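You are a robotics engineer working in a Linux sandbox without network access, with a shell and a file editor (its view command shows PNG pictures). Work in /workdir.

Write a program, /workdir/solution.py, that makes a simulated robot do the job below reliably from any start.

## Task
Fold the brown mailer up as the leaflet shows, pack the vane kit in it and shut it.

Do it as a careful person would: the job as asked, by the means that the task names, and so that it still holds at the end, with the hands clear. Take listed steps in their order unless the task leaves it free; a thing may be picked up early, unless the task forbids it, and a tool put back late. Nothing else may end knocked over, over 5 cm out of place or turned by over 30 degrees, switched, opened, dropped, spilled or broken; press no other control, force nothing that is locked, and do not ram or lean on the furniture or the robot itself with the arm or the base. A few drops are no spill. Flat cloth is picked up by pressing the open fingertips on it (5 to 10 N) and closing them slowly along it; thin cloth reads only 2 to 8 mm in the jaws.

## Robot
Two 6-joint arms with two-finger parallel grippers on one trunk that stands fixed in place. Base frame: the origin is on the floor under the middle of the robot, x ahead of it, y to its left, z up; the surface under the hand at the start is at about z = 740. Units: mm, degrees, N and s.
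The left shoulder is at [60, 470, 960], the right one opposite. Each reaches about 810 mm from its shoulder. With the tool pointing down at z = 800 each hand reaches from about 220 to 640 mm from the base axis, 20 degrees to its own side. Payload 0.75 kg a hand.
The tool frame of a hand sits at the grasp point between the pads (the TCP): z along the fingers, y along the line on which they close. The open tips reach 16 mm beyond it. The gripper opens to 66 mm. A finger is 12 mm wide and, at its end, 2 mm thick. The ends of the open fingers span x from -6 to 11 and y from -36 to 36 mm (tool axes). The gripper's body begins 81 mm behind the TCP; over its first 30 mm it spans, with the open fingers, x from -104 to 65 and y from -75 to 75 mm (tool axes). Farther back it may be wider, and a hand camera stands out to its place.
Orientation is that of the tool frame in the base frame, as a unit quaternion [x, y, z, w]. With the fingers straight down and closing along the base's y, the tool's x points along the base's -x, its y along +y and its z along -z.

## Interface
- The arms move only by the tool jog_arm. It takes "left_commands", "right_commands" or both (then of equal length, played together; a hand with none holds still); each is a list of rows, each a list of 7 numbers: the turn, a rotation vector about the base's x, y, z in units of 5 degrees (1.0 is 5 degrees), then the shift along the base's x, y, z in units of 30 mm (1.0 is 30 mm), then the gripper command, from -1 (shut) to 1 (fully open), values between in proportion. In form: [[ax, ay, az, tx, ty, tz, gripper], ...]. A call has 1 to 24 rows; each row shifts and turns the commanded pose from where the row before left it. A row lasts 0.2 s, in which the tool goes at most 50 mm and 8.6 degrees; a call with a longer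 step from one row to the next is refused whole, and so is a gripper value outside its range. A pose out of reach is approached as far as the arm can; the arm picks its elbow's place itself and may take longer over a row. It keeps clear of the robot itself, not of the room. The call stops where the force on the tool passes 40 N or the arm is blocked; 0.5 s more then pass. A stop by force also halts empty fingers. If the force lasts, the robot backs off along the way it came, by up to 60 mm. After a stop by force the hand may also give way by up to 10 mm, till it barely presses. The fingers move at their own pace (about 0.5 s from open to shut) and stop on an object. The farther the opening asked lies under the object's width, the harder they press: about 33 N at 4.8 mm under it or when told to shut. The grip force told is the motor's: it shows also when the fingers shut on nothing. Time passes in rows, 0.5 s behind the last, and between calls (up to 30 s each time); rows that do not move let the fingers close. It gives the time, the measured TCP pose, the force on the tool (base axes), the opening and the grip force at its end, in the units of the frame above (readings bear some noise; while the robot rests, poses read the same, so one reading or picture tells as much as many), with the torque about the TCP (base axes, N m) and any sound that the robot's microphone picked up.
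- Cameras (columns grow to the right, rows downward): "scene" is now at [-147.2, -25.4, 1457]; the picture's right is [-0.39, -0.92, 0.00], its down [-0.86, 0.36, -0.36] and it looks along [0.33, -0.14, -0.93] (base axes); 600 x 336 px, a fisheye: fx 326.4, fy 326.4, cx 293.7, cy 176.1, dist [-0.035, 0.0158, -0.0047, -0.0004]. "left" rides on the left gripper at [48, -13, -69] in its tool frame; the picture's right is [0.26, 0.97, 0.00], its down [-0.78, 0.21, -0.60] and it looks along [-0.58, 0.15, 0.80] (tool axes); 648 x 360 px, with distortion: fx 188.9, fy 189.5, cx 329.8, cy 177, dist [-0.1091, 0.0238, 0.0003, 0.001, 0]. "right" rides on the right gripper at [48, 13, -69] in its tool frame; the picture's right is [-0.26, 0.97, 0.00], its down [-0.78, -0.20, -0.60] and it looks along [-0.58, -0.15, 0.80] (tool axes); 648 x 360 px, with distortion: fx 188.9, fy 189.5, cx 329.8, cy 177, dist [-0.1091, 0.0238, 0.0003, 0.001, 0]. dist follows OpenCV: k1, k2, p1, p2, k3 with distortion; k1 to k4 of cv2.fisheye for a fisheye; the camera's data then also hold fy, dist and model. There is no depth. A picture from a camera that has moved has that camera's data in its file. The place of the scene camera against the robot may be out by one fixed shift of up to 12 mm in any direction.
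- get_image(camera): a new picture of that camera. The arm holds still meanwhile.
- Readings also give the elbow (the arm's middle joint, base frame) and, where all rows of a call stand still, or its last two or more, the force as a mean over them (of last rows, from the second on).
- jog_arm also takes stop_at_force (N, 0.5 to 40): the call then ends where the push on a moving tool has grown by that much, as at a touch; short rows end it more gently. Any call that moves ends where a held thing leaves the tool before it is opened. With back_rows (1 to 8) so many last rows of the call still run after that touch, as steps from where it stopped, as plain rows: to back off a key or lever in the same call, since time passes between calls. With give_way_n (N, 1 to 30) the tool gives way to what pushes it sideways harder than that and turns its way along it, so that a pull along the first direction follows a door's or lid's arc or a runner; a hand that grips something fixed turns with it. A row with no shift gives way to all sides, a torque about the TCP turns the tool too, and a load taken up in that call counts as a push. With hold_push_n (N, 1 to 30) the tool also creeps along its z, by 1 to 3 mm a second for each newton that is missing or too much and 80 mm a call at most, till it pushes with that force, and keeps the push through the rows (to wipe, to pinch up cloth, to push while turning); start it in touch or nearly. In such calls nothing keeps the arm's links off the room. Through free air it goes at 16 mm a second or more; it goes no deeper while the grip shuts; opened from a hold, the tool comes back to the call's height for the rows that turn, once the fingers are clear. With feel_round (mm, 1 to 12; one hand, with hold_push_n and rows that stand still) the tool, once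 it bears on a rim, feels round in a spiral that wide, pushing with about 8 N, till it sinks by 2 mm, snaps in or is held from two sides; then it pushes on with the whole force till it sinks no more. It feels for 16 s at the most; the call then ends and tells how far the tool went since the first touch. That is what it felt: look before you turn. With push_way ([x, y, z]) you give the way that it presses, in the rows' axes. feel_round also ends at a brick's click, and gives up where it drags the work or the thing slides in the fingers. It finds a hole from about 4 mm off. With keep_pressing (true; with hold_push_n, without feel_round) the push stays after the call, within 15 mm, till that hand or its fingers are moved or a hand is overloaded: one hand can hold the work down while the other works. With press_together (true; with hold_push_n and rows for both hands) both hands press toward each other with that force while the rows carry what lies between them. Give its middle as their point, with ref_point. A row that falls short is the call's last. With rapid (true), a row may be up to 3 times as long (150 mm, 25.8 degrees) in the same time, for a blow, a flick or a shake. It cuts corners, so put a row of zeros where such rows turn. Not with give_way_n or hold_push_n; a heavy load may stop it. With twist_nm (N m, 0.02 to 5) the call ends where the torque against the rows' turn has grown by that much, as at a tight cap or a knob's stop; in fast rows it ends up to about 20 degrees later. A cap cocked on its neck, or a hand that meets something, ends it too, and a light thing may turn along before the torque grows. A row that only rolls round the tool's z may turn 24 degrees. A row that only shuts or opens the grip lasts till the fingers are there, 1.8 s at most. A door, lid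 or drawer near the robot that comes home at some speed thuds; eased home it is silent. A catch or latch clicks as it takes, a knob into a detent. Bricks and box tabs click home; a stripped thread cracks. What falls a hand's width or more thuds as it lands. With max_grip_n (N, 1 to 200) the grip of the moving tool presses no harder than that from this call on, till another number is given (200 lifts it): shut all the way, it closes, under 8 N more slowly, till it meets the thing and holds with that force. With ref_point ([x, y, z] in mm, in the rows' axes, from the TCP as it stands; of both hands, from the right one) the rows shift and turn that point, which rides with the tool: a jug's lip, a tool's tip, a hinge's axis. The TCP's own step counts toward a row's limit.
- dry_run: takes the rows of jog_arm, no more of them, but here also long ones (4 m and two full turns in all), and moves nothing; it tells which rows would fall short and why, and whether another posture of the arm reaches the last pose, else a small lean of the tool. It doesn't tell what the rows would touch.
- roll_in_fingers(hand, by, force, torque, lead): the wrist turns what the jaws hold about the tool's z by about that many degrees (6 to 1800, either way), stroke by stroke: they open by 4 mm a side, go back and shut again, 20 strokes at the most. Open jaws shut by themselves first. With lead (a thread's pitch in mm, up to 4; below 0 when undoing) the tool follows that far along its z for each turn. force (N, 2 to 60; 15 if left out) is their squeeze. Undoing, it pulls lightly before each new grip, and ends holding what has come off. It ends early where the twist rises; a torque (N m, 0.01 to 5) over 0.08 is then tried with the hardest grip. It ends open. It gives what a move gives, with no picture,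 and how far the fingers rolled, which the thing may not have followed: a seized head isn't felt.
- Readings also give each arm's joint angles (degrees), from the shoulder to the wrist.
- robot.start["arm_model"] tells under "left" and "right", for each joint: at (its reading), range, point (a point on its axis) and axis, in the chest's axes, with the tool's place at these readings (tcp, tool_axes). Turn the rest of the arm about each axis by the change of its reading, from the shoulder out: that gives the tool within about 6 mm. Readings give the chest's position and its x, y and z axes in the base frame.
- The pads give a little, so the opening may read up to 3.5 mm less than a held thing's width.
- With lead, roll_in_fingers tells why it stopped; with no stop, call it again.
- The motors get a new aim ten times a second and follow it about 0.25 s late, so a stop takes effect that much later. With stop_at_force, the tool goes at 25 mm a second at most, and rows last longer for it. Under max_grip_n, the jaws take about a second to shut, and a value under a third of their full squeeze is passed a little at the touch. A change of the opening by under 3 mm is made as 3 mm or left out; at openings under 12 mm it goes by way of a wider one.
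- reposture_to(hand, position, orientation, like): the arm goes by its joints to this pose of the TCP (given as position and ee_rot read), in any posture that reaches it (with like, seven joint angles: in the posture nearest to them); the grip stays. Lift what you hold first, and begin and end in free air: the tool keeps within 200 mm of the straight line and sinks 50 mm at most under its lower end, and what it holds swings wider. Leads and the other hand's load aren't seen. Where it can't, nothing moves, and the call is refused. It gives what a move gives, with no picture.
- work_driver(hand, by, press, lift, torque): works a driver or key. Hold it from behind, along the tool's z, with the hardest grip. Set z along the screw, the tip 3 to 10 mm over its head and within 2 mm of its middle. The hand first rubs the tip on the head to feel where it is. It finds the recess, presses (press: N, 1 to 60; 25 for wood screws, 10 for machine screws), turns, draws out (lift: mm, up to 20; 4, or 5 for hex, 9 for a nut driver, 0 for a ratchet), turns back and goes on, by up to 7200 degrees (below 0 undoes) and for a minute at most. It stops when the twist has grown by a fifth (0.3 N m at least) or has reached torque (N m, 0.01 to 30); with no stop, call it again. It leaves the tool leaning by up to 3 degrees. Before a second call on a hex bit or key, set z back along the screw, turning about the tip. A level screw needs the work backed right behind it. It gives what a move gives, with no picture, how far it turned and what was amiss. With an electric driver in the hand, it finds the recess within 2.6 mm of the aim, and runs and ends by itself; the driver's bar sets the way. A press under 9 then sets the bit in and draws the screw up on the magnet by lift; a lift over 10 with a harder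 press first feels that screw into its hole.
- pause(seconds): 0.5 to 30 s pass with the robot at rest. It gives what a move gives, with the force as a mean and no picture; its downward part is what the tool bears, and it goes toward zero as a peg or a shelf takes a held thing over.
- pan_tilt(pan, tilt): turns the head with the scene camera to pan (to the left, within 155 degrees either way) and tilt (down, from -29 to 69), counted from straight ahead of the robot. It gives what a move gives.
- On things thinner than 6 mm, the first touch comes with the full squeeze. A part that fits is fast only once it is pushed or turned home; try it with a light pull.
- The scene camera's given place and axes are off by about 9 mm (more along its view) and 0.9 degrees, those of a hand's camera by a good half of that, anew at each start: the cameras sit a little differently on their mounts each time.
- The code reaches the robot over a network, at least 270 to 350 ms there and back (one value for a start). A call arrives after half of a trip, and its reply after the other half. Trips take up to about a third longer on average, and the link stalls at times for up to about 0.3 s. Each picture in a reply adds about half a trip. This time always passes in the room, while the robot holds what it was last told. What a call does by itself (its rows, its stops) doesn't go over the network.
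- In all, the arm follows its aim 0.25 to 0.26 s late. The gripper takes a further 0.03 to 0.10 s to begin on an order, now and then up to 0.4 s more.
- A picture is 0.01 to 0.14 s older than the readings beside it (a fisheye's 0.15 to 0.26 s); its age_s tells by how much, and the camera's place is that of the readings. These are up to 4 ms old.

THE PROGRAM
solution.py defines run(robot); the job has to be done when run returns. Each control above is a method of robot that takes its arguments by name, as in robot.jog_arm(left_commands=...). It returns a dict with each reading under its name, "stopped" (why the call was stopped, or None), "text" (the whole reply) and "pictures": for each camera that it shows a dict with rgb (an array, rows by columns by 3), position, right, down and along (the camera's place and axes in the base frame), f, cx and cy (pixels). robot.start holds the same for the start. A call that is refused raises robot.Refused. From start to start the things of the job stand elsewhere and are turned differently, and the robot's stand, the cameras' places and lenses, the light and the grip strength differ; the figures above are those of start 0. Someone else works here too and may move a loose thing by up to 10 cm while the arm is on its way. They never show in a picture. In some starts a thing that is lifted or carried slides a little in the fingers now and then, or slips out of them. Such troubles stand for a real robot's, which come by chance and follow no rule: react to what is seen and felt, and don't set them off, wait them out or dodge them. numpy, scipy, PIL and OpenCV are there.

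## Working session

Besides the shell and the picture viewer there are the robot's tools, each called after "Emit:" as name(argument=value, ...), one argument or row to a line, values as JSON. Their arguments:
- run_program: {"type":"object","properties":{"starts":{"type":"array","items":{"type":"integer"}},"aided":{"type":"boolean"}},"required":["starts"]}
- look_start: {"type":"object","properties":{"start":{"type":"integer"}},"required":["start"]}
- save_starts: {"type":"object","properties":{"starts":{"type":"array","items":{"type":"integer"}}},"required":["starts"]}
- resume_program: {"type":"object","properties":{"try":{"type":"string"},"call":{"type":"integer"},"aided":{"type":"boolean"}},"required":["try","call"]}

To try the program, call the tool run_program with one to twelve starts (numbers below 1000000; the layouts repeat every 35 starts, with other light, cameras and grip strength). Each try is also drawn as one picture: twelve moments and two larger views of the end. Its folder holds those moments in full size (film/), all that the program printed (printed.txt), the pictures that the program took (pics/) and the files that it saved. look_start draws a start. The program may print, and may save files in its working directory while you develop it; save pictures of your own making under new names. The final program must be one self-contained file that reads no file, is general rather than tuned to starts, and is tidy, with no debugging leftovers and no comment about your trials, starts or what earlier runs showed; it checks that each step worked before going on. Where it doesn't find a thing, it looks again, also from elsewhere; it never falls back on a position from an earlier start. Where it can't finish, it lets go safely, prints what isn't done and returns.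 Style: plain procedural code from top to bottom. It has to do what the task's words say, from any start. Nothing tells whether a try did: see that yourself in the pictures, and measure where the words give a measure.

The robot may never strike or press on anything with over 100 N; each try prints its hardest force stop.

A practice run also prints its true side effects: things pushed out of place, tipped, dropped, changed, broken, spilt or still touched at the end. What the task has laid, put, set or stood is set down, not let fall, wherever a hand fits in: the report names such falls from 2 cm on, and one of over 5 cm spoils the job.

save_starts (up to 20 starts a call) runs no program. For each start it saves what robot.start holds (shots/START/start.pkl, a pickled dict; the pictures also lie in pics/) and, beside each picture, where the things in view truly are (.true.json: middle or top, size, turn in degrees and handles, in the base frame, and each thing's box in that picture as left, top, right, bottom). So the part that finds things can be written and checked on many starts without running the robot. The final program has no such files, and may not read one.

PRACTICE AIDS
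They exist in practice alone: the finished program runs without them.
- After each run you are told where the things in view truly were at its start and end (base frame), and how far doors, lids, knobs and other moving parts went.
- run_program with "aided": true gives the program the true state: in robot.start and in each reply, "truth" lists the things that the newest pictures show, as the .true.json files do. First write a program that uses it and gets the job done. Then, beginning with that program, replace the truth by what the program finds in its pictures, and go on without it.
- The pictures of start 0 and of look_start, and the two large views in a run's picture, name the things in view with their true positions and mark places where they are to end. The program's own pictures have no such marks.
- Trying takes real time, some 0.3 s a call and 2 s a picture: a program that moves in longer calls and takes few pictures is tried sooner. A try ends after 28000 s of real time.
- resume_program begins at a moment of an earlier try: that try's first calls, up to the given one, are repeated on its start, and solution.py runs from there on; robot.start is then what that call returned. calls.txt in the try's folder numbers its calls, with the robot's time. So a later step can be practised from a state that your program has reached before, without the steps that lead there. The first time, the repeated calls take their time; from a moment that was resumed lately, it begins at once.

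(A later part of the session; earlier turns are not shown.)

```bash
cd /workdir && cat src/b_see.py
```

```text
# ---------------------------------------------------------------- what is known
# One vector holds every estimate, with one covariance: each arm's joint errors, the scene camera's error,
# the mailer's place and turn, its crease angles, and the passing error of the camera in use.

JOINTS = {'left': slice(0, 6), 'right': slice(6, 12)}
HEAD, PLACE, ANGLES, JITTER = slice(12, 18), slice(18, 21), slice(21, 37), slice(37, 43)
CAMERA_AXES = np.array([[0.2558, -0.7764, -0.576], [0.9667, 0.2058, 0.1519], [0.0006, -0.5957, 0.8032]])

S = {}


def start_state(robot):
    spread = np.r_[[0.7, 1.0, 1.0, 2.5, 2.5, 2.5] * 2, [6, 6, 9, 0.7, 0.7, 0.7], [20, 20, 5], [0.05] * 16, [1] * 6]
    S.update(x=np.zeros(43), P=np.diag(spread**2), lying='base', reply=robot.start, head=None, white={}, mount={}, aim={},
             goal={}, sent={}, lead={}, trail={}, push={}, grip={}, clicks=0, mishaps=0, done=set(), carrying=False)
    S['x'][PLACE] = WORK_PLACE
    for hand in HANDS:
        flip = np.diag([1, SIDE[hand], 1])
        S['mount'][hand] = (flip @ [47.5, -13.0, -69.6], flip @ CAMERA_AXES @ np.diag([SIDE[hand], 1, 1]))
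        S['grip'][hand] = 1.0
        S['trail'][hand] = np.array([[0.25, 1.8, 0.6, 0.35, 0.35, 0.4], [-0.25, -0.4, -0.3, -0.35, -0.35, -0.4]])
        rest_where_it_is(hand)


def reading(hand):
    reply = S['reply']
    return np.array(reply[hand + '_position'], float), Rotation.from_quat(reply[hand + '_ee_rot']).as_matrix()


def width(hand):
    return S['reply'][hand + '_gripper_width']


def joints(hand):
    return inverse(hand, *reading(hand), np.delete(S['reply'][hand + '_joint angles'], 2) * SENSE[hand])


def mailer_pose(x=None):
    px, py, turn = (S['x'] if x is None else x)[PLACE]
    return np.array([px, py, TABLE]), rz(turn)


def angle(name):
    return S['x'][ANGLES][CREASES.index(name)]


def forget(index, spread):
    """Cuts estimates loose from the others and gives them a new spread."""
    for i, s in zip(index, np.broadcast_to(spread, len(index))):
        S['P'][i, :] = S['P'][:, i] = 0
        S['P'][i, i] = s * s


def expect(name, value, spread):
    i = ANGLES.start + CREASES.index(name)
    S['x'][i] = value
    forget([i], spread)


def may_have_moved(mm, degrees):
    S['P'][PLACE, PLACE] += np.diag([mm * mm, mm * mm, degrees * degrees])


def may_have_bent(degrees):
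    if angle('front') > 20:
        S['P'][ANGLES, ANGLES] += np.eye(len(CREASES)) * degrees**2


# ---------------------------------------------------------------- cameras

def project(pic, pts):
    """Pixels of points that are given in the camera's own axes."""
    z = np.maximum(pts[..., 2], 1.0)
    x, y = pts[..., 0] / z, pts[..., 1] / z
    k, r2 = pic['dist'], x * x + y * y
    if pic['model'] == 'fisheye':
        r = np.sqrt(r2) + 1e-9
        t = np.arctan(r)
        s = t * (1 + k[0] * t**2 + k[1] * t**4 + k[2] * t**6 + k[3] * t**8) / r
        u, v = x * s, y * s
    else:
        near = np.minimum(r2, 6.0)
        s = 1 + k[0] * near + k[1] * near**2
        u = x * s + 2 * k[2] * x * y + k[3] * (r2 + 2 * x * x)
        v = y * s + k[2] * (r2 + 2 * y * y) + 2 * k[3] * x * y
    return np.stack([pic['f'] * u + pic['cx'], pic['fy'] * v + pic['cy']], -1)


def take(robot, camera):
    pic = dict(robot.get_image(camera=camera)['pictures'][camera], name=camera)
    if camera in HANDS:
        pic['joints'] = joints(camera)
    rgb = cv2.GaussianBlur(pic['rgb'].astype(np.float32), (0, 0), 0.7)
    red, blue, light = rgb[..., 0], rgb[..., 2], rgb.max(2)
    plain = (light > 0.7 * np.percentile(light, 90)) & (np.abs(red - blue) < 0.25 * light)
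    if camera not in S['white']:
        S['white'][camera] = np.median(rgb[plain], 0)
    rgb = rgb / S['white'][camera]
    light, brown = rgb.max(2), rgb[..., 0] - rgb[..., 2]
    vote = (np.where(brown > 0.22 * light, 1, -1) * (light > 0.4)).astype(np.float32)
    return dict(pic, light=light, brown=brown, vote=vote, blue=rgb[..., 2] - rgb[..., :2].max(2))


def camera_pose(pic, x=None):
    x = S['x'] if x is None else x
    if pic['name'] == 'scene':
        R = np.column_stack([pic['right'], pic['down'], pic['along']]) @ rotmat(x[HEAD][3:])
        p = pic['position'] + R @ x[HEAD][:3]
    else:
        hand = pic['name']
        p, R = forward(hand, pic['joints'] + x[JOINTS[hand]])
        p, R = p + R @ S['mount'][hand][0], R @ S['mount'][hand][1]
    return p + x[JITTER][:3], rotmat(x[JITTER][3:]) @ R


def pixels(pic, points, x=None):
    p, R = camera_pose(pic, x)
    return project(pic, (points - p) @ R)


def sample(image, uv, outside=0.0):
    return map_coordinates(image, [uv[..., 1], uv[..., 0]], order=1, cval=outside)


def finger_edges():
    """Points on the outline of the open fingertips in the tool's axes, each with the way its edge runs."""
    points, runs = [], []
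    for s in (-1, 1):
        a, b = np.array([-1.8, 33 * s, 16]), np.array([8.4, 33.15 * s, 16])
        from_a, from_b = np.array([-0.32, 0.08 * s, -1]), np.array([0.2, 0.43 * s, -1])
        for t in np.arange(2, 26, 1.5):
            points += [a + from_a * t, b + from_b * t]
            runs += [-from_a * s, from_b * s]
        for t in np.arange(0.2, 0.81, 0.075):
            points.append(a + (b - a) * t)
            runs.append(unit(b - a) * s)
    return np.array(points), np.array(runs)


def find_mount(pic):
    """Finds where the camera sits on the hand from the open fingertips in its picture."""
    hand = pic['name']
    place, axes = S['mount'][hand]
    points, runs = finger_edges()

    def seen(shift):
        return project(pic, (points - place - shift[..., None, :]) @ axes)

    run = project(pic, (points + 0.1 * runs - place) @ axes) - seen(np.zeros(3))
    out = np.c_[run[:, 1], -run[:, 0]] / np.linalg.norm(run, axis=1)[:, None]
    dark = np.minimum(pic['light'], 0.6)
    best = np.zeros(3)
    for step, count, gap, blur in ((1.5, 10, 2.5, 1.5), (0.5, 4, 1.2, 0.7), (0.15, 4, 0.8, 0.4)):
        span = np.arange(-count, count + 1) * step
        shifts = best + np.stack(np.meshgrid(span, span, span), -1).reshape(-1, 3)
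        uv, image = seen(shifts), cv2.GaussianBlur(dark if step > 0.2 else pic['light'], (0, 0), blur)
        score = (sample(image, uv + gap * out) - sample(image, uv - gap * out)).mean(1)
        best = shifts[score.argmax()]
    uv = seen(best)
    contrast = sample(dark, uv + 2.5 * out) - sample(dark, uv - 2.5 * out)
    if np.mean(contrast > 0.1) < 0.75:
        return False
    S['mount'][hand] = (place + best, axes)
    return True


# ---------------------------------------------------------------- following the mailer in pictures

def folded(x, panel, flat):
    """Base-frame places of points of the flat blank."""
    frames = panel_frames(x[ANGLES], S['lying']).values()
    R, t = np.array([f[0] for f in frames]), np.array([f[1] for f in frames])
    origin, axes = mailer_pose(x)
    return (np.einsum('nij,nj->ni', R[panel], flat) + t[panel]) @ axes.T + origin


def silhouette(pic, x):
    """The mailer's expected outline: the rim points on it, their pixels, the outward directions, and its mask."""
    faces = [np.c_[RIM_PLACE, np.full(len(RIM_PLACE), z)] for z in (0.0, CARD)]
    under, over = [pixels(pic, folded(x, RIM_PANEL, f), x) for f in faces]
    along = pixels(pic, folded(x, RIM_PANEL, faces[1] + np.c_[-RIM_OUT[:, 1], RIM_OUT[:, 0], 0 * RIM_PANEL]), x) - over
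    stretch = np.linalg.norm(along, axis=1) + 1e-9
    out = np.c_[along[:, 1], -along[:, 0]] / stretch[:, None]
    mask = np.zeros(pic['light'].shape, np.uint8)
    for k in range(len(PANELS)):
        rims = [np.round(np.clip(uv[RIM_PANEL == k], -3000, 3000) * 8).astype(np.int32) for uv in (under, over)]
        for rim in rims + [(rims[0] + rims[1]) // 2]:
            cv2.fillPoly(mask, [rim], 1, shift=3)
    mask = mask.astype(np.float32)
    found = []
    for way in (out, -out):
        upper = ((over - under) * way).sum(1) > 0
        uv = np.where(upper[:, None], over, under)
        free = sum(sample(mask, uv + d * way, 1.0) for d in (2.0, 3.5, 5.0)) < 0.3
        keep = np.flatnonzero(free & (sample(mask, uv - 2 * way) > 0.7) & RIM_PLAIN & (stretch > 0.12))
        found.append((RIM_PANEL[keep], np.where(upper[:, None], faces[1], faces[0])[keep], uv[keep], way[keep]))
    return [np.concatenate(part) for part in zip(*found)] + [mask]


def card_edges(pic, uv, out, reach):
    """How far along each outward direction the card gives way to the table, and whether such an edge was found."""
    steps = np.arange(-np.ceil(reach.max()) - 3, np.ceil(reach.max()) + 3.1, 0.5)
    line = uv[:, None] + steps[:, None] * out[:, None]
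    brown, light = sample(pic['brown'], line), sample(pic['light'], line)
    fall = brown[:, 4:-8] - brown[:, 8:-4]
    inside, outside = brown[:, :-12], brown[:, 12:]
    good = (inside > 0.22 * light[:, :-12]) & (inside > 0.09) & (outside < 0.17 * light[:, 12:]) & (light[:, 12:] > 0.45)
    steps = steps[6:-6]
    score = fall * good * (np.abs(steps) <= reach[:, None]) * (1 - 0.4 * (steps / reach[:, None])**2)
    rows, best = np.arange(len(uv))[:, None], score.argmax(1)[:, None]
    around = np.clip(best + np.arange(-3, 4), 0, len(steps) - 1)
    weight = np.maximum(fall[rows, around] - 0.4 * fall[rows, best], 0) + 1e-9
    return (weight * steps[around]).sum(1) / weight.sum(1), score.max(1) > 0.03


def track(pic, rounds=9):
    """Brings the estimates into line with the mailer's outline in a picture. Gives the share of it that fits."""
    S['x'][JITTER] = 0
    forget(range(JITTER.start, JITTER.stop), [0.6] * 3 + [0.2] * 3)
    if pic['name'] in HANDS:
        S['P'][JOINTS[pic['name']], JOINTS[pic['name']]] += np.eye(6) * 0.07**2
    prior, x = S['x'], S['x'].copy()
    known = np.linalg.inv(S['P'])
    P = S['P']
    active = np.r_[HEAD if pic['name'] == 'scene' else JOINTS[pic['name']], PLACE, ANGLES, JITTER]
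    for i in range(rounds):
        panel, flat, uv, out, _ = silhouette(pic, x)
        if len(uv) < 10:
            return 0.0
        J = np.zeros((len(uv), len(x)))
        for j in active:
            nudged = x.copy()
            nudged[j] += 0.02
            J[:, j] = ((pixels(pic, folded(nudged, panel, flat), nudged) - uv) * out).sum(1) / 0.02
        doubt = np.sqrt(np.einsum('ni,ij,nj->n', J, S['P'], J)) * 0.62**i
        miss, found = card_edges(pic, uv, out, np.clip(2.5 + 2.5 * doubt, 2.5, 40))
        step = np.zeros(len(x))
        for _ in range(4):
            weight = found / (1 + ((miss - J @ step) / (0.7 + doubt))**2) / (1.5 + doubt)**2
            P = np.linalg.inv(known + J.T @ (weight[:, None] * J))
            step = P @ (J.T @ (weight * miss) + known @ (prior - x))
        x = x + step
    visible = (sample(pic['light'], uv + 3 * out) > 0.45) & (sample(pic['light'], uv - 3 * out) > 0.3)
    fits = found & (np.abs(miss) < 1.5)
    share = (fits & visible).sum() / (visible.sum() + 10.0)
    if share > 0.4:
        S.update(x=x, P=P)
    return share


def from_above(pic, height, xs, ys):
    """Pixels of a level grid, for looking at the picture as a map."""
    X, Y = np.meshgrid(xs, ys, indexing='ij')
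    return pixels(pic, np.stack([X, Y, np.full_like(X, height)], -1))


def find_mailer(pic):
    """Searches the whole table for the mailer's shape as it is folded now."""
    cell = 5.0
    xs, ys = np.arange(-200, 1000, cell), np.arange(-700, 800, cell)
    vote = sample(pic['vote'], from_above(pic, TABLE, xs, ys))
    eye, x = camera_pose(pic)[0], S['x'].copy()
    best = (-1.0,)
    for turn in np.arange(-180, 180, 3.0):
        x[PLACE.stop - 1] = turn
        rim = folded(x, RIM_PANEL, np.c_[RIM_PLACE, np.zeros(len(RIM_PLACE))]) - eye
        cast = (eye + rim * (TABLE - eye[2]) / rim[:, 2:])[:, :2] - x[PLACE][:2]
        shape = np.zeros((121, 121), np.uint8)
        for k in range(len(PANELS)):
            cv2.fillPoly(shape, [np.round((cast[RIM_PANEL == k, ::-1] / cell + 60) * 8).astype(np.int32)], 1, shift=3)
        template = 2.0 * shape - cv2.dilate(shape, np.ones((7, 7)))
        score = cv2.matchTemplate(vote, template.astype(np.float32), cv2.TM_CCORR) / np.abs(template).sum()
        i, j = np.unravel_index(score.argmax(), score.shape)
        best = max(best, (score[i, j], xs[i + 60], ys[j + 60], turn))
    if best[0] > 0.35:
        S['x'][PLACE] = best[1:]
        forget(range(PLACE.start, PLACE.stop), [15, 15, 3])


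def find_bend(pic, names):
    """Picks the bend of these creases, all alike, with which the mailer best covers what is brown in a picture."""
    def likeness(bend):
        x = S['x'].copy()
        x[[ANGLES.start + CREASES.index(name) for name in names]] = bend
        return (silhouette(pic, x)[-1] * pic['vote']).sum() - 1.5 * abs(bend - angle(names[0]))

    best = max([angle(names[0]), *range(-18, 97, 6)], key=likeness)
    for name in names:
        expect(name, best, 5)


KIT = np.array([86.0, 48.0, 26.0])


def find_kit(pic, floor=TABLE):
    """Place and turn of the blue box with the white label, or None."""
    blue = ((pic['blue'] > 0.1) & (pic['blue'] > 0.2 * pic['light'])).astype(np.uint8)
    count, labels = cv2.connectedComponents(cv2.dilate(blue, np.ones((5, 5))))
    xs, ys = np.arange(50, 750, 8.0), np.arange(-550, 550, 8.0)
    grid = from_above(pic, floor + KIT[2] / 2, xs, ys)
    corners = np.array([[x, y, z] for x in (-0.5, 0.5) for y in (-0.5, 0.5) for z in (0, 1)]) * KIT
    ways = np.array([rz(a)[:2, 0] for a in range(0, 360, 12)]).T
    best = (0.04, None)
    for k in range(1, count):
        blob = np.argwhere((labels == k) & (blue > 0))[:, ::-1]
        if len(blob) < 50:
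            continue
        inside = cv2.fillConvexPoly(np.zeros_like(blue), cv2.convexHull(blob.astype(np.int32)), 1)
        gap = np.linalg.norm(grid - blob.mean(0), axis=2)
        if not 0.15 < blue[inside > 0].mean() < 0.85 or gap.min() > 12:
            continue
        i, j = np.unravel_index(gap.argmin(), gap.shape)
        extent = (blob @ ways).max(0)

        def miss(kit):
            short = (pixels(pic, corners @ rz(kit[2]).T + [kit[0], kit[1], floor]) @ ways).max(0) - extent
            return short - 0.75 * short.mean()

        for turn in (0, 60, 120):
            fit = least_squares(miss, [xs[i], ys[j], turn], loss='soft_l1')
            error = np.sqrt(np.mean(fit.fun**2) / inside.sum())
            if error < best[0]:
                best = (error, fit.x)
    return best[1]
```

```bash
cd /workdir && cat src/d_prep.py src/e_fold.py
```

```text
# ---------------------------------------------------------------- looking, pressing, sliding

# the left hand's place, heading, tilt, roll and way of bending its wrist; the right hand mirrors it
VIEWS = ((370, 170, 190, 50, 0, 0, 1), (280, 150, 120, 60, 10, -50, 1), (400, 160, 100, 90, 30, 80, 1),
         (330, 140, 90, 110, 45, 0, -1), (420, 150, 110, 100, 25, -20, -1))


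def go_home(robot, *hands):
    """Lifts the hands straight up out of the work, then takes them aside."""
    rise = {h: goal_pose(h)._replace(push=np.zeros(3)) for h in hands or HANDS
            if np.linalg.norm(goal_pose(h).place - home(h).place) > 15}
    if rise:
        go(robot, **{h: [p, shifted(p, UP * np.clip(TABLE + 130 - p.place[2], 0, 110))] for h, p in rise.items()}, step=30)
        travel(robot, **{h: home(h) for h in rise})


def lift_off(robot, hand, back=60, rise=30):
    """Takes the push off a hand and draws it away."""
    pose = goal_pose(hand)._replace(push=np.zeros(3))
    move(robot, hand, [pose, backed(pose, 15)], step=12)
    move(robot, hand, [shifted(backed(pose, back), rise * UP)])


def survey(robot, *doubtful):
    """Finds the mailer with the head's camera, wherever it has got to, and how far some groups of creases are bent."""
    go_home(robot)
    for head in ((0, 50), (20, 55), (-20, 55), (0, 42)):
        if S['head'] != head:
            S['reply'], S['head'] = robot.pan_tilt(pan=head[0], tilt=head[1]), head
        pic = take(robot, 'scene')
        may_have_moved(8, 3)
        may_have_bent(0.6)
        share = track(pic)
        if share < 0.65:
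            find_mailer(pic)
            share = track(pic)
        if doubtful:
            for names in doubtful:
                find_bend(pic, names)
            may_have_moved(4, 2)
            share = track(pic)
        if share > 0.55:
            return pic
    raise Trouble('the mailer is not to be seen')


def look(robot, camera):
    """Makes sure of where the mailer is before a hand goes in."""
    may_have_moved(2.5, 1)
    may_have_bent(0.6)
    pic = take(robot, camera)
    if track(pic) < 0.62:
        may_have_moved(7, 3)
        may_have_bent(4)
        if track(pic) < max(0.75 - 0.12 * S['mishaps'], 0.45):
            raise Trouble('the mailer is not where it was')


def calibrate(robot):
    """Looks at the mailer from several postures, which tells each arm's errors."""
    for x, y, z, heading, tilt, roll, wrist in VIEWS:
        travel(robot, wrist=wrist,
               **{h: Pose(np.array([x, y * s, TABLE + z]), axes(-heading * s, tilt, roll * s), 1.0) for h, s in SIDE.items()})
        for hand in HANDS:
            pic = take(robot, hand)
            if hand + ' camera' not in S['done'] and find_mount(pic):
                S['done'].add(hand + ' camera')
            track(pic)


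def press(robot, force, **poses):
    """Lowers hands from just above these poses until they bear on what is there with this force."""
    go(robot, **{h: [shifted(p, 10 * UP)] for h, p in poses.items()})
    go(robot, **{h: [p, p._replace(push=-0.4 * force * UP)] for h, p in poses.items()}, step=5)
    for _ in range(3):
        short = {h: force - S['reply'][h + '_ft_force'][2] for h in poses}
        if max(np.abs(list(short.values()))) < 4:
            return
        go(robot, **{h: [p._replace(push=S['push'][h] - 0.7 * short[h] * UP)] for h, p in poses.items()}, step=5)


def fingertip(hand, place):
    """Shut fingers on a place, leaning toward their shoulder as far as the reach needs, and away from the trunk."""
    way = place - shoulder(hand)
    tilt = np.clip((np.hypot(*way[:2]) - 480) / 4.5, 5, 45)
    lean = ry(np.clip((300 - place[0]) / 2.2, 0, 28))
    return Pose(place, lean @ axes(np.degrees(np.arctan2(way[1], way[0])), tilt, 30 * SIDE[hand]), -1.0)


def slide(robot, **ways):
    """Presses fingertips on the first places of their ways and draws what lies under them along."""
    ways = {h: [fingertip(h, p) for p in way] for h, way in ways.items()}
    press(robot, 15, **{h: way[0] for h, way in ways.items()})
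    go(robot, **{h: [p._replace(push=S['push'][h] + 4 * unit(p.place - before.place)) for before, p in zip(way, way[1:])]
                 for h, way in ways.items()}, step=12)
    ends = {h: way[-1]._replace(place=tip_pose(h).place) for h, way in ways.items()}
    go(robot, **{h: [p, shifted(p, 30 * UP)] for h, p in ends.items()}, step=12)


def look_for_kit(robot):
    """Finds the kit, with the head's camera or else with a hand's."""
    kit = find_kit(take(robot, 'scene'))
    for hand, x, y in (('right', 330, -150), ('right', 480, -200), ('right', 300, -330), ('left', 380, 130)):
        if kit is None:
            travel(robot, **{hand: Pose(np.array([x, y, TABLE + 240.0]), axes(-60 * SIDE[hand]), 1.0)})
            kit = find_kit(take(robot, hand))
            go_home(robot)
    if kit is None:
        raise Trouble('the vane kit is not to be seen')
    return kit


def clear_table(robot):
    """Slides the kit aside, out of the way of the blank and the hands."""
    for _ in range(5):
        go_home(robot)
        kit = look_for_kit(robot)
        if np.linalg.norm(kit[:2] - KIT_PLACE) < 40:
            return
        travel(robot, right=fingertip('right', np.r_[kit[:2], TABLE + 90])._replace(grip=1.0))
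        near = find_kit(take(robot, 'right'))
        if near is not None and np.linalg.norm(near[:2] - kit[:2]) < 45:
            move(robot, 'right', [fingertip('right', np.r_[near[:2], TABLE + 60])])
            slide(robot, right=[np.r_[p, TABLE + KIT[2] + 2] for p in np.linspace(near[:2], KIT_PLACE, 6)])
    raise Trouble('the vane kit could not be moved aside')


def stroke(start, end):
    """The ways of one or two fingertips that take the blank from one place and turn to another, or None."""
    spots = [(s * x, y) for s in (-1, 1) for x, y in ((172, 0), (115, 0), (55, -78), (45, 155), (55, 78), (0, 35), (0, 0))]
    ways = [np.array([np.r_[p[:2], TABLE + CARD + 1] + rz(p[2]) @ [*spot, 0] for p in np.linspace(start, end, 7)])
            for spot in spots]
    far = {h: np.array([np.hypot(*(w - shoulder(h))[:, :2].T).max() if w[:, 0].min() > 258 else 1e3 for w in ways]) for h in HANDS}
    if start[2] == end[2]:
        cost, hand, i = min((np.hypot(*spot) + 3 * max(far[h][i] - 520, 0) + 0.1 * far[h][i], h, i)
                            for h in HANDS for i, spot in enumerate(spots))
        return {hand: ways[i]}
    pairs = [((a - b)[:, 1].min(), i, j) for i, a in enumerate(ways) for j, b in enumerate(ways)
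             if far['left'][i] < 600 and far['right'][j] < 600]
    apart, i, j = max(pairs, default=(0, 0, 0))
    return {'left': ways[i], 'right': ways[j]} if apart > 150 else None


def offset_from(place):
    """How far the mailer has to go, and to turn, to come to a place."""
    return np.r_[place[:2] - S['x'][PLACE][:2], wrap(place[2] - S['x'][PLACE][2])]


def square_up(robot):
    """Slides and turns the blank to where both hands reach its front wall. It is turned near the robot,
    where its long end has room to swing."""
    for _ in range(12):
        survey(robot)
        start, off = S['x'][PLACE].copy(), offset_from(FIRST_PLACE)
        if np.hypot(*off[:2]) < 10 and abs(off[2]) < 4:
            return
        most = np.clip(off[2], -50, 50) if abs(off[2]) > 2.5 and np.hypot(*off[:2]) < 130 else 0
        for turn in (most, most / 2, 0):
            end = start + [off[0] - 25 * (abs(off[2] - turn) > 20), off[1], turn]
            ways = stroke(start, end)
            if ways:
                break
        travel(robot, **{h: fingertip(h, way[0] + 60 * UP) for h, way in ways.items()})
        slide(robot, **ways)
        S['x'][PLACE] = end
        may_have_moved(10, 4)
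    raise Trouble('the blank could not be brought square')


def get_ready(robot):
    """Learns the errors of arms and cameras and makes room on the table."""
    for hand in HANDS:
        reposture(robot, hand, joints(hand))
    survey(robot)
    calibrate(robot)
    clear_table(robot)
    square_up(robot)
    calibrate(robot)


# ---------------------------------------------------------------- the front and the back

def inward(hand):
    """The heading of a hand that reaches in from its own side of the mailer."""
    return 90.0 - 90.0 * SIDE[hand]


def taken_along(pose, place):
    """The pose that goes with the mailer if that is put in another place."""
    turn = rz(place[2] - S['x'][PLACE][2])
    return pose._replace(place=np.r_[place[:2], TABLE] + turn @ (pose.place - mailer_pose()[0]), axes=turn @ pose.axes)


def caught_up(hand):
    """The mailer has gone along with the hand that holds it, by as much as that is off its goal across the front wall."""
    across = mailer_pose()[1][:, 1]
    S['x'][PLACE][:2] += across[:2] * (across @ (tip_pose(hand).place - goal_pose(hand).place))


def carry(robot, hand, place):
    """The hand that holds the mailer takes it along the table to another place."""
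    pose, start = goal_pose(hand), S['x'][PLACE].copy()
    way = [taken_along(pose, p)._replace(push=np.zeros(3)) for p in np.linspace(start, start + offset_from(place), 5)]
    move(robot, hand, way + [way[-1]._replace(push=pose.push)], step=10)
    S['x'][PLACE] = place
    may_have_moved(3, 3)
    feel(hand, 1, 8, 'the front wall')


def wall_pose(hand, name, turn, radius=40.0, lag=0.0, opening=CARD, touch=-4.0, push=0.0, rise=0.0, x=78.0, tilt=None):
    """A hand astride the front or back wall, with its fingertips at this radius from the crease. The hand may lag
    behind the wall's turn; its outer finger then meets the wall touch mm up from its tip. The base may rise from the back."""
    side = 1 if name == 'back' else -1
    tilt = tilt or 48.5 + 1.5 * side
    origin, frame = mailer_pose()
    wall, plane = [rx(side * (t - 90) - rise) for t in (turn, turn - lag)]
    crease = [-SIDE[hand] * x, 52.5, CARD / 2] + rx(-rise) @ [0, 52.5 * (side - 1), 0]
    point = crease + wall @ [0, side * CARD / 2, radius + touch] + plane @ [0, -side * opening / 2, -touch]
    grip = grip_for(opening) if opening > 12 else -1.0
    return Pose(origin + frame @ point, frame @ plane @ axes(inward(hand), tilt), grip, -push * UP)


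def pry_pose(tip, force=0.0, grip=None, opening=OPENING, drag=0.0):
    """The right hand with one fingertip on the base and the other beyond the front wall's edge, tipped over the first."""
    origin, frame = mailer_pose()
    inner = np.array([46, -52.5 + 8 - (OPENING - opening) / 2, CARD])
    return Pose(origin + frame @ (inner - rx(-tip)[:, 1] * opening / 2), frame @ rx(-tip) @ axes(180), grip,
                frame @ [0, drag, -force])


def scoop_pose(turn, lag=0.0, opening=CARD, depth=10.0, push=0.0):
    """The left hand, low and from the front, with the front wall's edge this far up its lower finger."""
    pose = wall_pose('left', 'front', turn, 53 - depth, lag, opening, depth, push, x=44, tilt=16)
    return pose._replace(axes=pose.axes @ rz(180))


def skimming(gap, height, push=0.0):
    """The same hand a gap short of the edge, with that finger at this height over the table."""
    return shifted(scoop_pose(8, -23, OPENING, push=push), mailer_pose()[1] @ [0, -gap, height])


def tipping():
    return [wall_pose('left', 'front', 62 - 0.35 * rise, push=2, rise=rise, x=60) for rise in np.linspace(0, 82, 8)]


def overbending(hand, name, radius, x):
    """The hand turns a wall in its jaws till it leans over the base; then the wall swivels on between the fingertips."""
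    way = []
    for turn in (75, 90, 105, 120, 129, 138, 146.5):
        lag = max(turn - 122, 0)
        pose = wall_pose(hand, name, turn, radius, lag, CARD + 10 * np.sin(np.radians(lag)), 0, (turn - 50) / 5.5, x=x)
        way.append(pose._replace(grip=-1.0))
    return way


def pry_edge(robot):
    """One right fingertip bears on the base; the other pinches the front wall's edge against it and takes it up a little
    by friction. The hand first feels for the table and the base, to lie level with them."""
    lowest = []
    for tip, rise in ((-7, 5.3), (3, 0)):
        touch = shifted(pry_pose(tip, grip=1.0), rise * UP)
        move(robot, 'right', [shifted(touch, 3 * UP), touch, touch._replace(push=-5 * UP)], step=5)
        now = tip_pose('right')
        lowest.append(now.place[2] - abs(now.axes[2, 1]) * OPENING / 2)
    level = np.clip(-2.0 - np.degrees((lowest[1] - lowest[0] - CARD) / OPENING), -4, -1)
    move(robot, 'right', [pry_pose(level, 5), pry_pose(level, 15)], step=3)
    move(robot, 'right', [pry_pose(level, 15, grip_for(53))], rest=1, max_grip_n=10.5)
    caught_up('right')
    return [pry_pose(level + tip, 15, opening=width('right'), drag=3) for tip in (0.3, 1.5, 4.5, 8.5)]


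def scoop_front(robot):
    """The left hand slips a finger under the edge that the right one pries up and bends the wall till it stays a little up.
    Then it slips the finger further under and takes the wall deep in its jaws."""
    go(robot, left=[skimming(48, 8)], right=[shifted(pry_pose(-7), 15 * UP)], step=15)
    settle(robot, 'right')
    move(robot, 'left', [skimming(48, 0), skimming(48, 0, 3)], step=4)
    height = tip_pose('left').place[2] - goal_pose('left').place[2] + 3
    move(robot, 'left', [skimming(48, height + 1), skimming(36, height)], step=5)
    height -= tip_pose('left').place[2] - goal_pose('left').place[2]
    prying = pry_edge(robot)
    go(robot, left=[skimming(gap, height) for gap in (32, 28, 24, 18, 1)], right=prying, step=6, rest=1)
    go(robot, left=[scoop_pose(*row) for row in ((14, -17, 58), (20, -13, 45), (27, -9, 32), (35, -4, 18), (44, 0))],
       right=[pry_pose(6, 15, 1.0), pry_pose(11, 15), pry_pose(15, 15)], step=6, rest=1, max_grip_n=200)
    feel('left', 1, 8, 'the front wall')
    expect('front', 20, 8)
    wait(robot, 3)
    move(robot, 'left', [scoop_pose(32, -4), scoop_pose(20, -13, 48), skimming(0, height + 2), skimming(-13, height + 1)], step=6)
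    move(robot, 'left', [scoop_pose(*row, 22) for row in ((24, -10, 42), (32, -5, 24), (40, 0, CARD))], step=6, rest=1)
    feel('left', 1, 8, 'the front wall')


def break_front(robot):
    """Bends the flat front wall for the first time, so that it stays half up."""
    bending = [scoop_pose(turn, depth=22, push=turn / 15) for turn in (40, 55, 70, 85, 100)]
    travel(robot, then=bending, left=skimming(48, 30))
    travel(robot, then=[pry_pose(0)], right=shifted(pry_pose(0, grip=1.0), 60 * UP))
    look(robot, 'left')
    look(robot, 'right')
    scoop_front(robot)
    lift_off(robot, 'right', 70, 20)
    go_home(robot, 'right')
    move(robot, 'left', bending, step=8)
    wait(robot, 3)
    feel('left', 1, 8, 'the front wall')
    move(robot, 'left', [scoop_pose(75, depth=22, push=2), scoop_pose(54, depth=22)], step=10)
    move(robot, 'left', [scoop_pose(52, 0, 30, 22)], rest=1)
    lift_off(robot, 'left', 50, 20)
    expect('front', 50, 6)
    may_have_moved(6, 3)


def tip_base(robot):
    """The left hand tips the base up while the right hand holds the back wall down, which bends the back crease."""
    holder = at(55, 70, CARD + 2, 180, 35, -90, 30, grip=-1.0)
    travel(robot, then=[holder], right=shifted(holder, 60 * UP))
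    press(robot, 18, right=holder)
    move(robot, 'left', tipping(), step=12)
    wait(robot, 8)
    move(robot, 'left', tipping()[:3:-1], step=15)
    lift_off(robot, 'right', 30, 30)
    go_home(robot, 'right')
    move(robot, 'left', tipping()[3::-1], step=15)
    expect('back', 38, 6)
    feel('left', 1, 8, 'the front wall')


def overbend(robot, hand, name, x):
    """Bends the wall that is in the jaws far past upright and keeps it there, so that it stays upright afterwards."""
    move(robot, hand, overbending(hand, name, 44, x)[:2], step=10)
    feel(hand, 1, 6, f'the {name} wall')
    radius = tip_pose(hand).place[2] - TABLE - CARD / 2
    caught_up(hand)
    move(robot, hand, overbending(hand, name, radius, x)[2:4], step=8)
    radius = np.clip((tip_pose(hand).place[2] - TABLE - CARD / 2) / np.sin(np.radians(120)), 34, radius)
    way = overbending(hand, name, radius, x)
    move(robot, hand, way[4:], step=6, rest=1, max_grip_n=13)
    for seconds in (0.5, 4, 8):
        bear_down(robot, hand, 24)
        wait(robot, seconds)
    expect(name, 86, 5)
    for side in HANDS:
        expect(f'{side} {name} ear', -8, 4)
    feel(hand, 1, 14, f'the {name} wall')
    move(robot, hand, [p._replace(push=p.push / 3) for p in way[-2:1:-1]] + [wall_pose(hand, name, 92, radius, x=x)], step=10)
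    move(robot, hand, [wall_pose(hand, name, 90, radius, x=x)._replace(grip=grip_for(28))], rest=1, max_grip_n=200)
    lift_off(robot, hand, 50, 20)
    may_have_moved(6, 3)


def grasp_wall(robot, hand, name, x, then=()):
    """Takes the end of a wall that has come up some way into the jaws."""
    def astride():
        return wall_pose(hand, name, angle(name), 46, lag=min(angle(name) - 52, 0), touch=8, x=x)

    then = [*then, *(taken_along(p, WORK_PLACE) for p in overbending(hand, name, 40, x))]
    travel(robot, then, **{hand: backed(astride(), 80)._replace(grip=grip_for(44))})
    look(robot, hand)
    move(robot, hand, [backed(astride(), d)._replace(grip=grip_for(44)) for d in (60, 0)], step=15)
    settle(robot, hand)
    move(robot, hand, [astride()], rest=3)
    move(robot, hand, [wall_pose(hand, name, 62, 46, push=4, x=x)], step=8)
    feel(hand, 1, 8, f'the {name} wall')
    expect(name, 62, 3)


def raise_front(robot):
    """Stands the front wall up, and on the way uses it as a handle to break the back crease."""
    survey(robot, ['front'], ['back'])
    if angle('front') < 28:
        square_up(robot)
        break_front(robot)
    grasp_wall(robot, 'left', 'front', 60, [taken_along(p, SECOND_PLACE) for p in tipping()])
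    for _ in range(3):
        if angle('back') < 25:
            carry(robot, 'left', SECOND_PLACE)
            look(robot, 'scene')
            tip_base(robot)
            carry(robot, 'left', WORK_PLACE)
            find_bend(take(robot, 'scene'), ['back'])
    if angle('back') < 25:
        raise Trouble('the back wall does not come up')
    if np.abs(offset_from(WORK_PLACE)).max() > 8:
        carry(robot, 'left', WORK_PLACE)
    look(robot, 'scene')
    overbend(robot, 'left', 'front', 60)


def raise_back(robot):
    survey(robot, ['back'])
    bring_back(robot)
    grasp_wall(robot, 'right', 'back', 76)
    overbend(robot, 'right', 'back', 76)
    survey(robot, ['back'])
    if angle('back') < 83 - 2 * S['mishaps']:
        raise Trouble('the back wall has sprung back')
```

```bash
cd /workdir && cat src/f_ears.py src/g_sides.py src/z_dev.py; cat all.py; cat ed.py; cat mk.sh
```

```text
# ---------------------------------------------------------------- the ears

def holding(hand, opening=CARD, turn=90.0, push=0.0):
    return wall_pose(hand, 'front', turn, 28, opening=CARD, push=push, x=36, tilt=38)._replace(grip=grip_for(opening))


def hold(robot, hand):
    """Takes the front wall deep in the jaws and bears down on it, which keeps the mailer still and that wall upright.
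    A mailer that has strayed is taken back to its place."""
    turn = np.clip(angle('front'), 70, 90)
    travel(robot, then=[holding(hand)], **{hand: backed(holding(hand, 40, turn), 75)})
    look(robot, hand)
    move(robot, hand, [backed(holding(hand, 40, turn), 50), holding(hand, 30, turn)], step=15)
    settle(robot, hand)
    move(robot, hand, [holding(hand, 0, turn)], rest=1, max_grip_n=200)
    move(robot, hand, [holding(hand, 0, push=6)], step=6)
    feel(hand, 1, 5, 'the front wall')
    expect('front', 90, 1.5)
    if strayed(15, 5):
        carry(robot, hand, WORK_PLACE)


def let_go(robot, hand):
    move(robot, hand, [holding(hand, 0), holding(hand, 26)], rest=1)
    move(robot, hand, [backed(holding(hand, 26), 55)], step=15)
    expect('front', 88, 3)
    may_have_moved(3, 2)


def strayed(mm, degrees):
    off = offset_from(WORK_PLACE)
    return np.hypot(*off[:2]) > mm or abs(off[2]) > degrees


def bring_back(robot):
    """Puts the half-folded mailer back where the hands reach round it, if it has strayed far."""
    if abs(offset_from(WORK_PLACE)[0]) > 45:
        hand = 'left' if S['x'][PLACE][1] > 0 else 'right'
        spot = at(0, -15, CARD + 1 + KIT[2] * ('kit' in S['done'])).place
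        travel(robot, **{hand: fingertip(hand, spot + 110 * UP)})
        slide(robot, **{hand: np.linspace(spot, spot + [*offset_from(WORK_PLACE)[:2], 0], 5)})
        S['x'][PLACE][:2] = WORK_PLACE[:2]
        may_have_moved(10, 5)
        survey(robot)
    if strayed(25, 9):
        hold(robot, 'left')
        let_go(robot, 'left')
        survey(robot)


# a flap's turn; the sweeping fingertip's radius, distance from the flap and height over an ear's foot; swing, opening
SWEEP = ((0, 36, 23, 14, 28, 46), (0, 36, 4, 14, 28, 40), (25, 36, 3, 14, 20, 40), (55, 33, 4, 16, 8, 40), (90, 27, 3, 22, 0, 40),
         (115, 23, 2, 25, 0, 34), (135, 21, 1.5, 25, 0, 24), (155, 20, 1.5, 25, 0, 14), (172, 19, 1.5, 25, 0, 0))


def lid_plane(height):
    """How far behind the base's middle the raised lid is at this height."""
    leans = np.radians([90 - angle('back'), 90 - angle('back') - angle('lid')])
    return 52.5 + np.tan(leans) @ [53, height - 54.25]


def flap_way(hand, flap):
    """One finger sweeps an ear or a wing round its crease while the other comes up behind the panel that it hangs on;
    then the jaws pinch both."""
    s, w = -SIDE[hand], -1 if flap == 'front ear' else 1
    panel = lid_plane(112) if flap == 'wing' else 52.5
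    way = []
    for turn, radius, off, height, swing, opening in SWEEP:
        crease, tilt = 84.9, 49 + min(turn, 90) / 15
        if flap == 'front ear':
            tilt, swing = 45, 0
        elif flap == 'wing':
            crease, tilt, radius, height = 77.1, 62, min(radius, 33), 112
        c, n = np.cos(np.radians(turn)), np.sin(np.radians(turn))
        x, y = crease + radius * c + off * n, panel - radius * n + off * c
        way.append(at(s * x, w * y, height, inward(hand) + s * swing, tilt, grip=grip_for(opening),
                      finger=(0, -w * max(opening, 6) / 2, 0)))
    return way


def fold_flap(robot, hand, flap):
    """Folds an ear or a wing flat onto its panel, from where it springs back to a right angle."""
    name = f'{hand} {flap}'
    way = flap_way(hand, flap)
    travel(robot, then=way, **{hand: shifted(backed(way[0], 50), 20 * UP)})
    look(robot, hand)
    way = flap_way(hand, flap)
    move(robot, hand, [backed(way[0], 35), way[0]], step=15)
    move(robot, hand, way[1:5], step=6)
    expect(name, 50, 25)
    move(robot, hand, way[5:], step=6)
    feel(hand, 2.7, 6, f'the {name}')
    S['done'].add(name)
    expect(name, 92, 6)
    move(robot, hand, way[-2:3:-1] + [backed(way[4], 25)], step=10)
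    move(robot, hand, [backed(way[4], 60)])


def fold_ears(robot, hand):
    survey(robot)
    bring_back(robot)
    hold(robot, OTHER[hand])
    for flap in ('back ear', 'front ear'):
        if f'{hand} {flap}' not in S['done']:
            fold_flap(robot, hand, flap)
    let_go(robot, OTHER[hand])


# ---------------------------------------------------------------- the side walls

# outer wall, top and inner wall; the leading fingertip's place along the inner wall and off it; lean, opening, tilt
ROLL = ((15, 6, 5, 35, 15, 45, 0, 8), (32, 10, 9, 34, 7, 45, 0, 18), (52, 14, 12, 32, 3, 45, 0, 30),
        (72, 18, 16, 31, 3, 45, 20, 38), (88, 28, 16, 31, 3, 45, 44, 38), (90, 55, 15, 31, 4, 38, 48, 38),
        (90, 74, 16, 32, 4.5, 30, 50, 38), (90, 88, 32, 34, 4.5, 15, 46, 38), (90, 88, 57, 35, 3, 4, 34, 38))


def side_pose(hand, x, z, lean, opening, tilt):
    """A hand that closes across its side wall, with its leading fingertip at this place."""
    origin, frame = mailer_pose()
    s = -SIDE[hand]
    turn = ry(s * lean)
    place = [s * x, tilt / 3, z] + turn @ [s * opening / 2, 0, 0]
    return Pose(origin + frame @ place, frame @ turn @ axes(90, tilt), grip_for(opening) if opening > 12 else -1.0)


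def roll_way(hand):
    """One finger takes the side up and over the ears while the other comes to lie outside."""
    way = []
    for outer, top, inner, along, off, *rest in ROLL:
        turns = np.radians(np.cumsum([outer, top, inner, -90]))
        x, z = [88.3, CARD / 2] + np.array([np.cos(turns), np.sin(turns)]) @ [53, 6.9, along, off]
        way.append(side_pose(hand, x, z, *rest))
    return way


def heeled(hand, pose, degrees):
    """The pose of a hand that holds the mailer, when that is tipped over the base's edge on this hand's side."""
    origin, frame = mailer_pose()
    pivot = origin + frame @ [-SIDE[hand] * 88.3, 0, 0]
    turn = rotmat(-SIDE[hand] * degrees * frame[:, 1])
    return Pose(pivot + turn @ (pose.place - pivot), turn @ pose.axes, pose.grip)


def raise_side(robot, hand):
    """The holding hand heels the mailer over, so that the other gets its fingers under the flat side and takes it up."""
    holder = OTHER[hand]
    travel(robot, then=roll_way(hand), **{hand: side_pose(hand, 235, 70, 45, 0, 0)})
    settle(robot, hand, 3)
    look(robot, hand)
    level, way = goal_pose(holder), roll_way(hand)
    go(robot, **{holder: [heeled(holder, level, d) for d in (0, 5, 10)],
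                 hand: [side_pose(hand, 235, z, 45, 0, 0) for z in (50, 30, 13)]}, step=10)
    move(robot, hand, [side_pose(hand, 184, 13, 45, 0, 0)], step=10)
    move(robot, hand, way[:1], step=8)
    go(robot, **{holder: [heeled(holder, level, 5), level], hand: way[:2]}, step=8)
    move(robot, hand, way[2:], step=6)


def retake_side(robot, hand):
    """Gets the jaws round a side that has sprung half open. One finger stands it up, then the other bends it in."""
    rows = ((150, 110, 45, 66), (133, 75, 45, 66), (90, 77, 45, 66), (43, 84, 42, 60), (45, 61, 30, 49), (48, 41, 15, 42))
    way = [side_pose(hand, *row, 38) for row in rows] + roll_way(hand)[-1:]
    travel(robot, then=way, **{hand: way[0]})
    look(robot, hand)
    move(robot, hand, [side_pose(hand, *row, 38) for row in rows[1:]] + roll_way(hand)[-1:], step=7)


def pinch_side(robot, hand):
    """Pinches the inner wall in against the ears, low enough to make its tabs slide over the base.
    The loosened jaws then wipe it down till the tabs stand in their slots."""
    def here(**changes):
        pose = goal_pose(hand)
        return pose._replace(place=np.r_[pose.place[:2], tip_pose(hand).place[2]], push=0 * UP)._replace(**changes)

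    for height in (20, 15, 11):
        move(robot, hand, [side_pose(hand, 65, height, 0, 27, 38)], step=6)
        bear_down(robot, hand, 14)
        move(robot, hand, [side_pose(hand, 80.5, height - 1, 0, 9.5, 38)], step=4, rest=2)
        if width(hand) < 11:
            break
    for grip, push in ((12, 22), (8, 16)):
        if S['clicks'] < 2:
            move(robot, hand, [here()], step=4, rest=2, max_grip_n=grip)
            move(robot, hand, [here(push=-push * UP)], step=4)
    move(robot, hand, [here(push=-4 * UP), here(grip=grip_for(34))], step=5, rest=1, max_grip_n=200)
    move(robot, hand, [shifted(goal_pose(hand), 72 * UP)], step=13)


def roll_side(robot, hand):
    """Rolls a side wall over its ears and pinches its inner wall in against them."""
    names = [f'{hand} {part}' for part in ('outer', 'top', 'inner')]
    survey(robot, names)
    if angle(names[0]) > 78:
        return
    bring_back(robot)
    hold(robot, OTHER[hand])
    S['clicks'] = 0
    if angle(names[0]) < 25:
        raise_side(robot, hand)
    else:
        retake_side(robot, hand)
    for name in names:
        expect(name, 90, 3)
    pinch_side(robot, hand)
    let_go(robot, OTHER[hand])
    survey(robot, names)
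    if angle(names[0]) < 78:
        raise Trouble(f'the {hand} side wall has sprung open')


def seat_tabs(robot, hand):
    """Presses on a side wall's top, which levels it and drives both tabs home."""
    s = -SIDE[hand]
    for part, bend in (('outer', 90), ('top', 85), ('inner', 95), ('front ear', 90), ('back ear', 90)):
        expect(f'{hand} {part}', bend, 1)
    for name in ('front', 'back'):
        expect(name, 89.5, 1)
    survey(robot)
    for y, force in ((-4, 24), (-4, 30), (6, 30), (-26, 30)):
        top = at(s * 83.5, y, 57, inward(hand), 4, 0, -16 * s, grip=-1.0)
        travel(robot, then=[top], **{hand: shifted(top, [-25, 0, 50])})
        press(robot, force, **{hand: top})
        wait(robot, 2)
        lift_off(robot, hand, 40, 0)
        if S['clicks'] >= 2:
            return
    raise Trouble(f'the tabs of the {hand} side wall do not click')

import pickle, copy, glob, sys, traceback
def short(t): return t['name'].replace('brown mailer ','').replace('wall top','top').replace(' wall','').replace('lid wing','wing').replace(' flap','')
def where():
    f=sys._getframe(2); out=[]
    while f:
        if f.f_code.co_filename==where.__code__.co_filename and f.f_code.co_name not in ('send','go','move','run','job','attempt','main','f','take','<lambda>','_track','_attempt','step_'): out.append(f'{f.f_code.co_name}:{f.f_lineno-f.f_code.co_firstlineno}')
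        f=f.f_back
    return out[::-1]
class Log:
    def __init__(s,robot):
        s.r=robot; s.start=robot.start; s.Refused=robot.Refused; s.log=[('start',{},s.strip(robot.start))]; s.n=0; s.truth={}; s.note(robot.start)
    def note(s,r):
        if 'truth' in r: s.truth=s.truth|{short(t):t for t in r['truth']}
    def strip(s,r):
        d={k:v for k,v in r.items() if k!='pictures'}
        d['pictures']={c:{k:(v if k!='rgb' else cv2.imencode('.png',v[:,:,::-1])[1]) for k,v in p.items()} for c,p in r.get('pictures',{}).items()}
        return d
    def __getattr__(s,n):
        def f(**k):
            st=copy.deepcopy({a:b for a,b in S.items() if a!='reply'})
            if s.log: s.log[-1][2]['after']=st
            r=getattr(s.r,n)(**k); d=s.strip(r); d['where']=where(); s.n+=1; d['n']=s.n; d['S']=st; s.log.append((n,k,d)); s.note(r)
            return r
        return f
    def mark(s,text): s.log[-1][2].setdefault('marks',[]).append(text)
    def save(s):
        s.log[-1][2]['after']=copy.deepcopy({a:b for a,b in S.items() if a!='reply'})
        pickle.dump(s.log,open('log.pkl','wb'))
np.set_printoptions(precision=1,suppress=True,linewidth=170)
def resume(robot,run,call):
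    L=pickle.load(open(sorted(glob.glob(f'/workdir/runs/{run:03d}_*' if isinstance(run,int) else '/workdir/runs/'+run))[-1]+'/log.pkl','rb'))
    i=[j for j,e in enumerate(L) if e[2].get('n')==call][0]
    S.update(L[i][2]['after']); S.update({k:v for k,v in L[i][2]['S'].items() if k in ('goal','lead','grip','push','sent')}); S['reply']=[e[2] for e in L[:i+1] if 'left_position' in e[2]][-1]
    robot.log=[e for e in L[:i+1]]; robot.n=call
    for e in robot.log: e[2]['pictures']={}; robot.note(e[2])
def auto_resume(robot,*runs):
    best=[]
    for run in runs:
        for d in glob.glob(f'/workdir/runs/{run:03d}_*'):
            for e in pickle.load(open(d+'/log.pkl','rb'))[1:]:
                if 'left_position' in e[2] and e[0]!='get_image':
                    best.append((sum(np.abs(np.subtract(e[2][k],robot.start[k])).sum() for k in ('left_position','right_position','time_s')),-run,d.split('/')[-1],e[2]['n']))
    print('resumed',min(best)); resume(robot,*min(best)[2:])
def local(hand):
    o,R=mailer_pose(); return R.T@(tip_pose(hand)[0]-o)
def say(robot,msg='',names=(),hand=None):
    T=robot.truth; m=T.get('brown mailer')
    s=f'[{robot.n}] {msg} '+' '.join(f"{''.join(w[0] for w in n.split()) if ' ' in n else n}={T[n]['now']:.0f}" for n in names if n in T)
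    if m: s+=" M%.0f,%.0f,%.0f,%.0f"%(*m['centre'][:2],m['yaw'],m['tilt'])
    if hand: s+=f" tip{local(hand)} lag{mailer_pose()[1].T@(tip_pose(hand)[0]-goal_pose(hand)[0])} F{S['reply'][hand+'_ft_force']}"
    print(s)
def cheat(robot):
    for n in CREASES:
        if n in robot.truth: expect(n,robot.truth[n]['now'],1.0)
job=run; track0=track; attempt0=attempt
def run(robot):
    global track, attempt
    robot=Log(robot)
    def _track(pic,*a,**k):
        r=track0(pic,*a,**k); robot.mark(f'{r:.2f}'); return r
    def _attempt(robot,tries,step,*args):
        def step_(robot,*args):
            robot.mark(f'>{step.__name__} {args}')
            try: return step(robot,*args)
            except Trouble as e:
                robot.mark(f'TROUBLE {e}'); print(f'[{robot.n}] {step.__name__}: {str(e)[:70]}'); raise
        return attempt0(robot,tries,step_,*args)
    track,attempt=_track,_attempt
    try: main(robot)
    except Trouble as e: print('TROUBLE',e)
    finally: robot.save()
def main(robot): job(robot)
def sub(f,a,b,n=1):
    s=open('/workdir/src/'+f).read(); assert s.count(a)>=1,(f,a); assert n!=1 or s.count(a)==1,(f,a,s.count(a)); open('/workdir/src/'+f,'w').write(s.replace(a,b))
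def fn(f,name,new):
    """replace a whole top-level function"""
    import re
    s=open('/workdir/src/'+f).read(); m=re.search(r'^def '+name+r'\(.*?(?=^\n\n\S|\Z)',s,re.S|re.M); assert m,name
    open('/workdir/src/'+f,'w').write(s[:m.start()]+new.strip('\n')+'\n'+s[m.end():])
cat src/a_*.py src/b_*.py src/c_*.py $(ls src/[d-y]_*.py 2>/dev/null) src/z_dev.py $1 > solution.py; python3 -m py_compile solution.py; date
```

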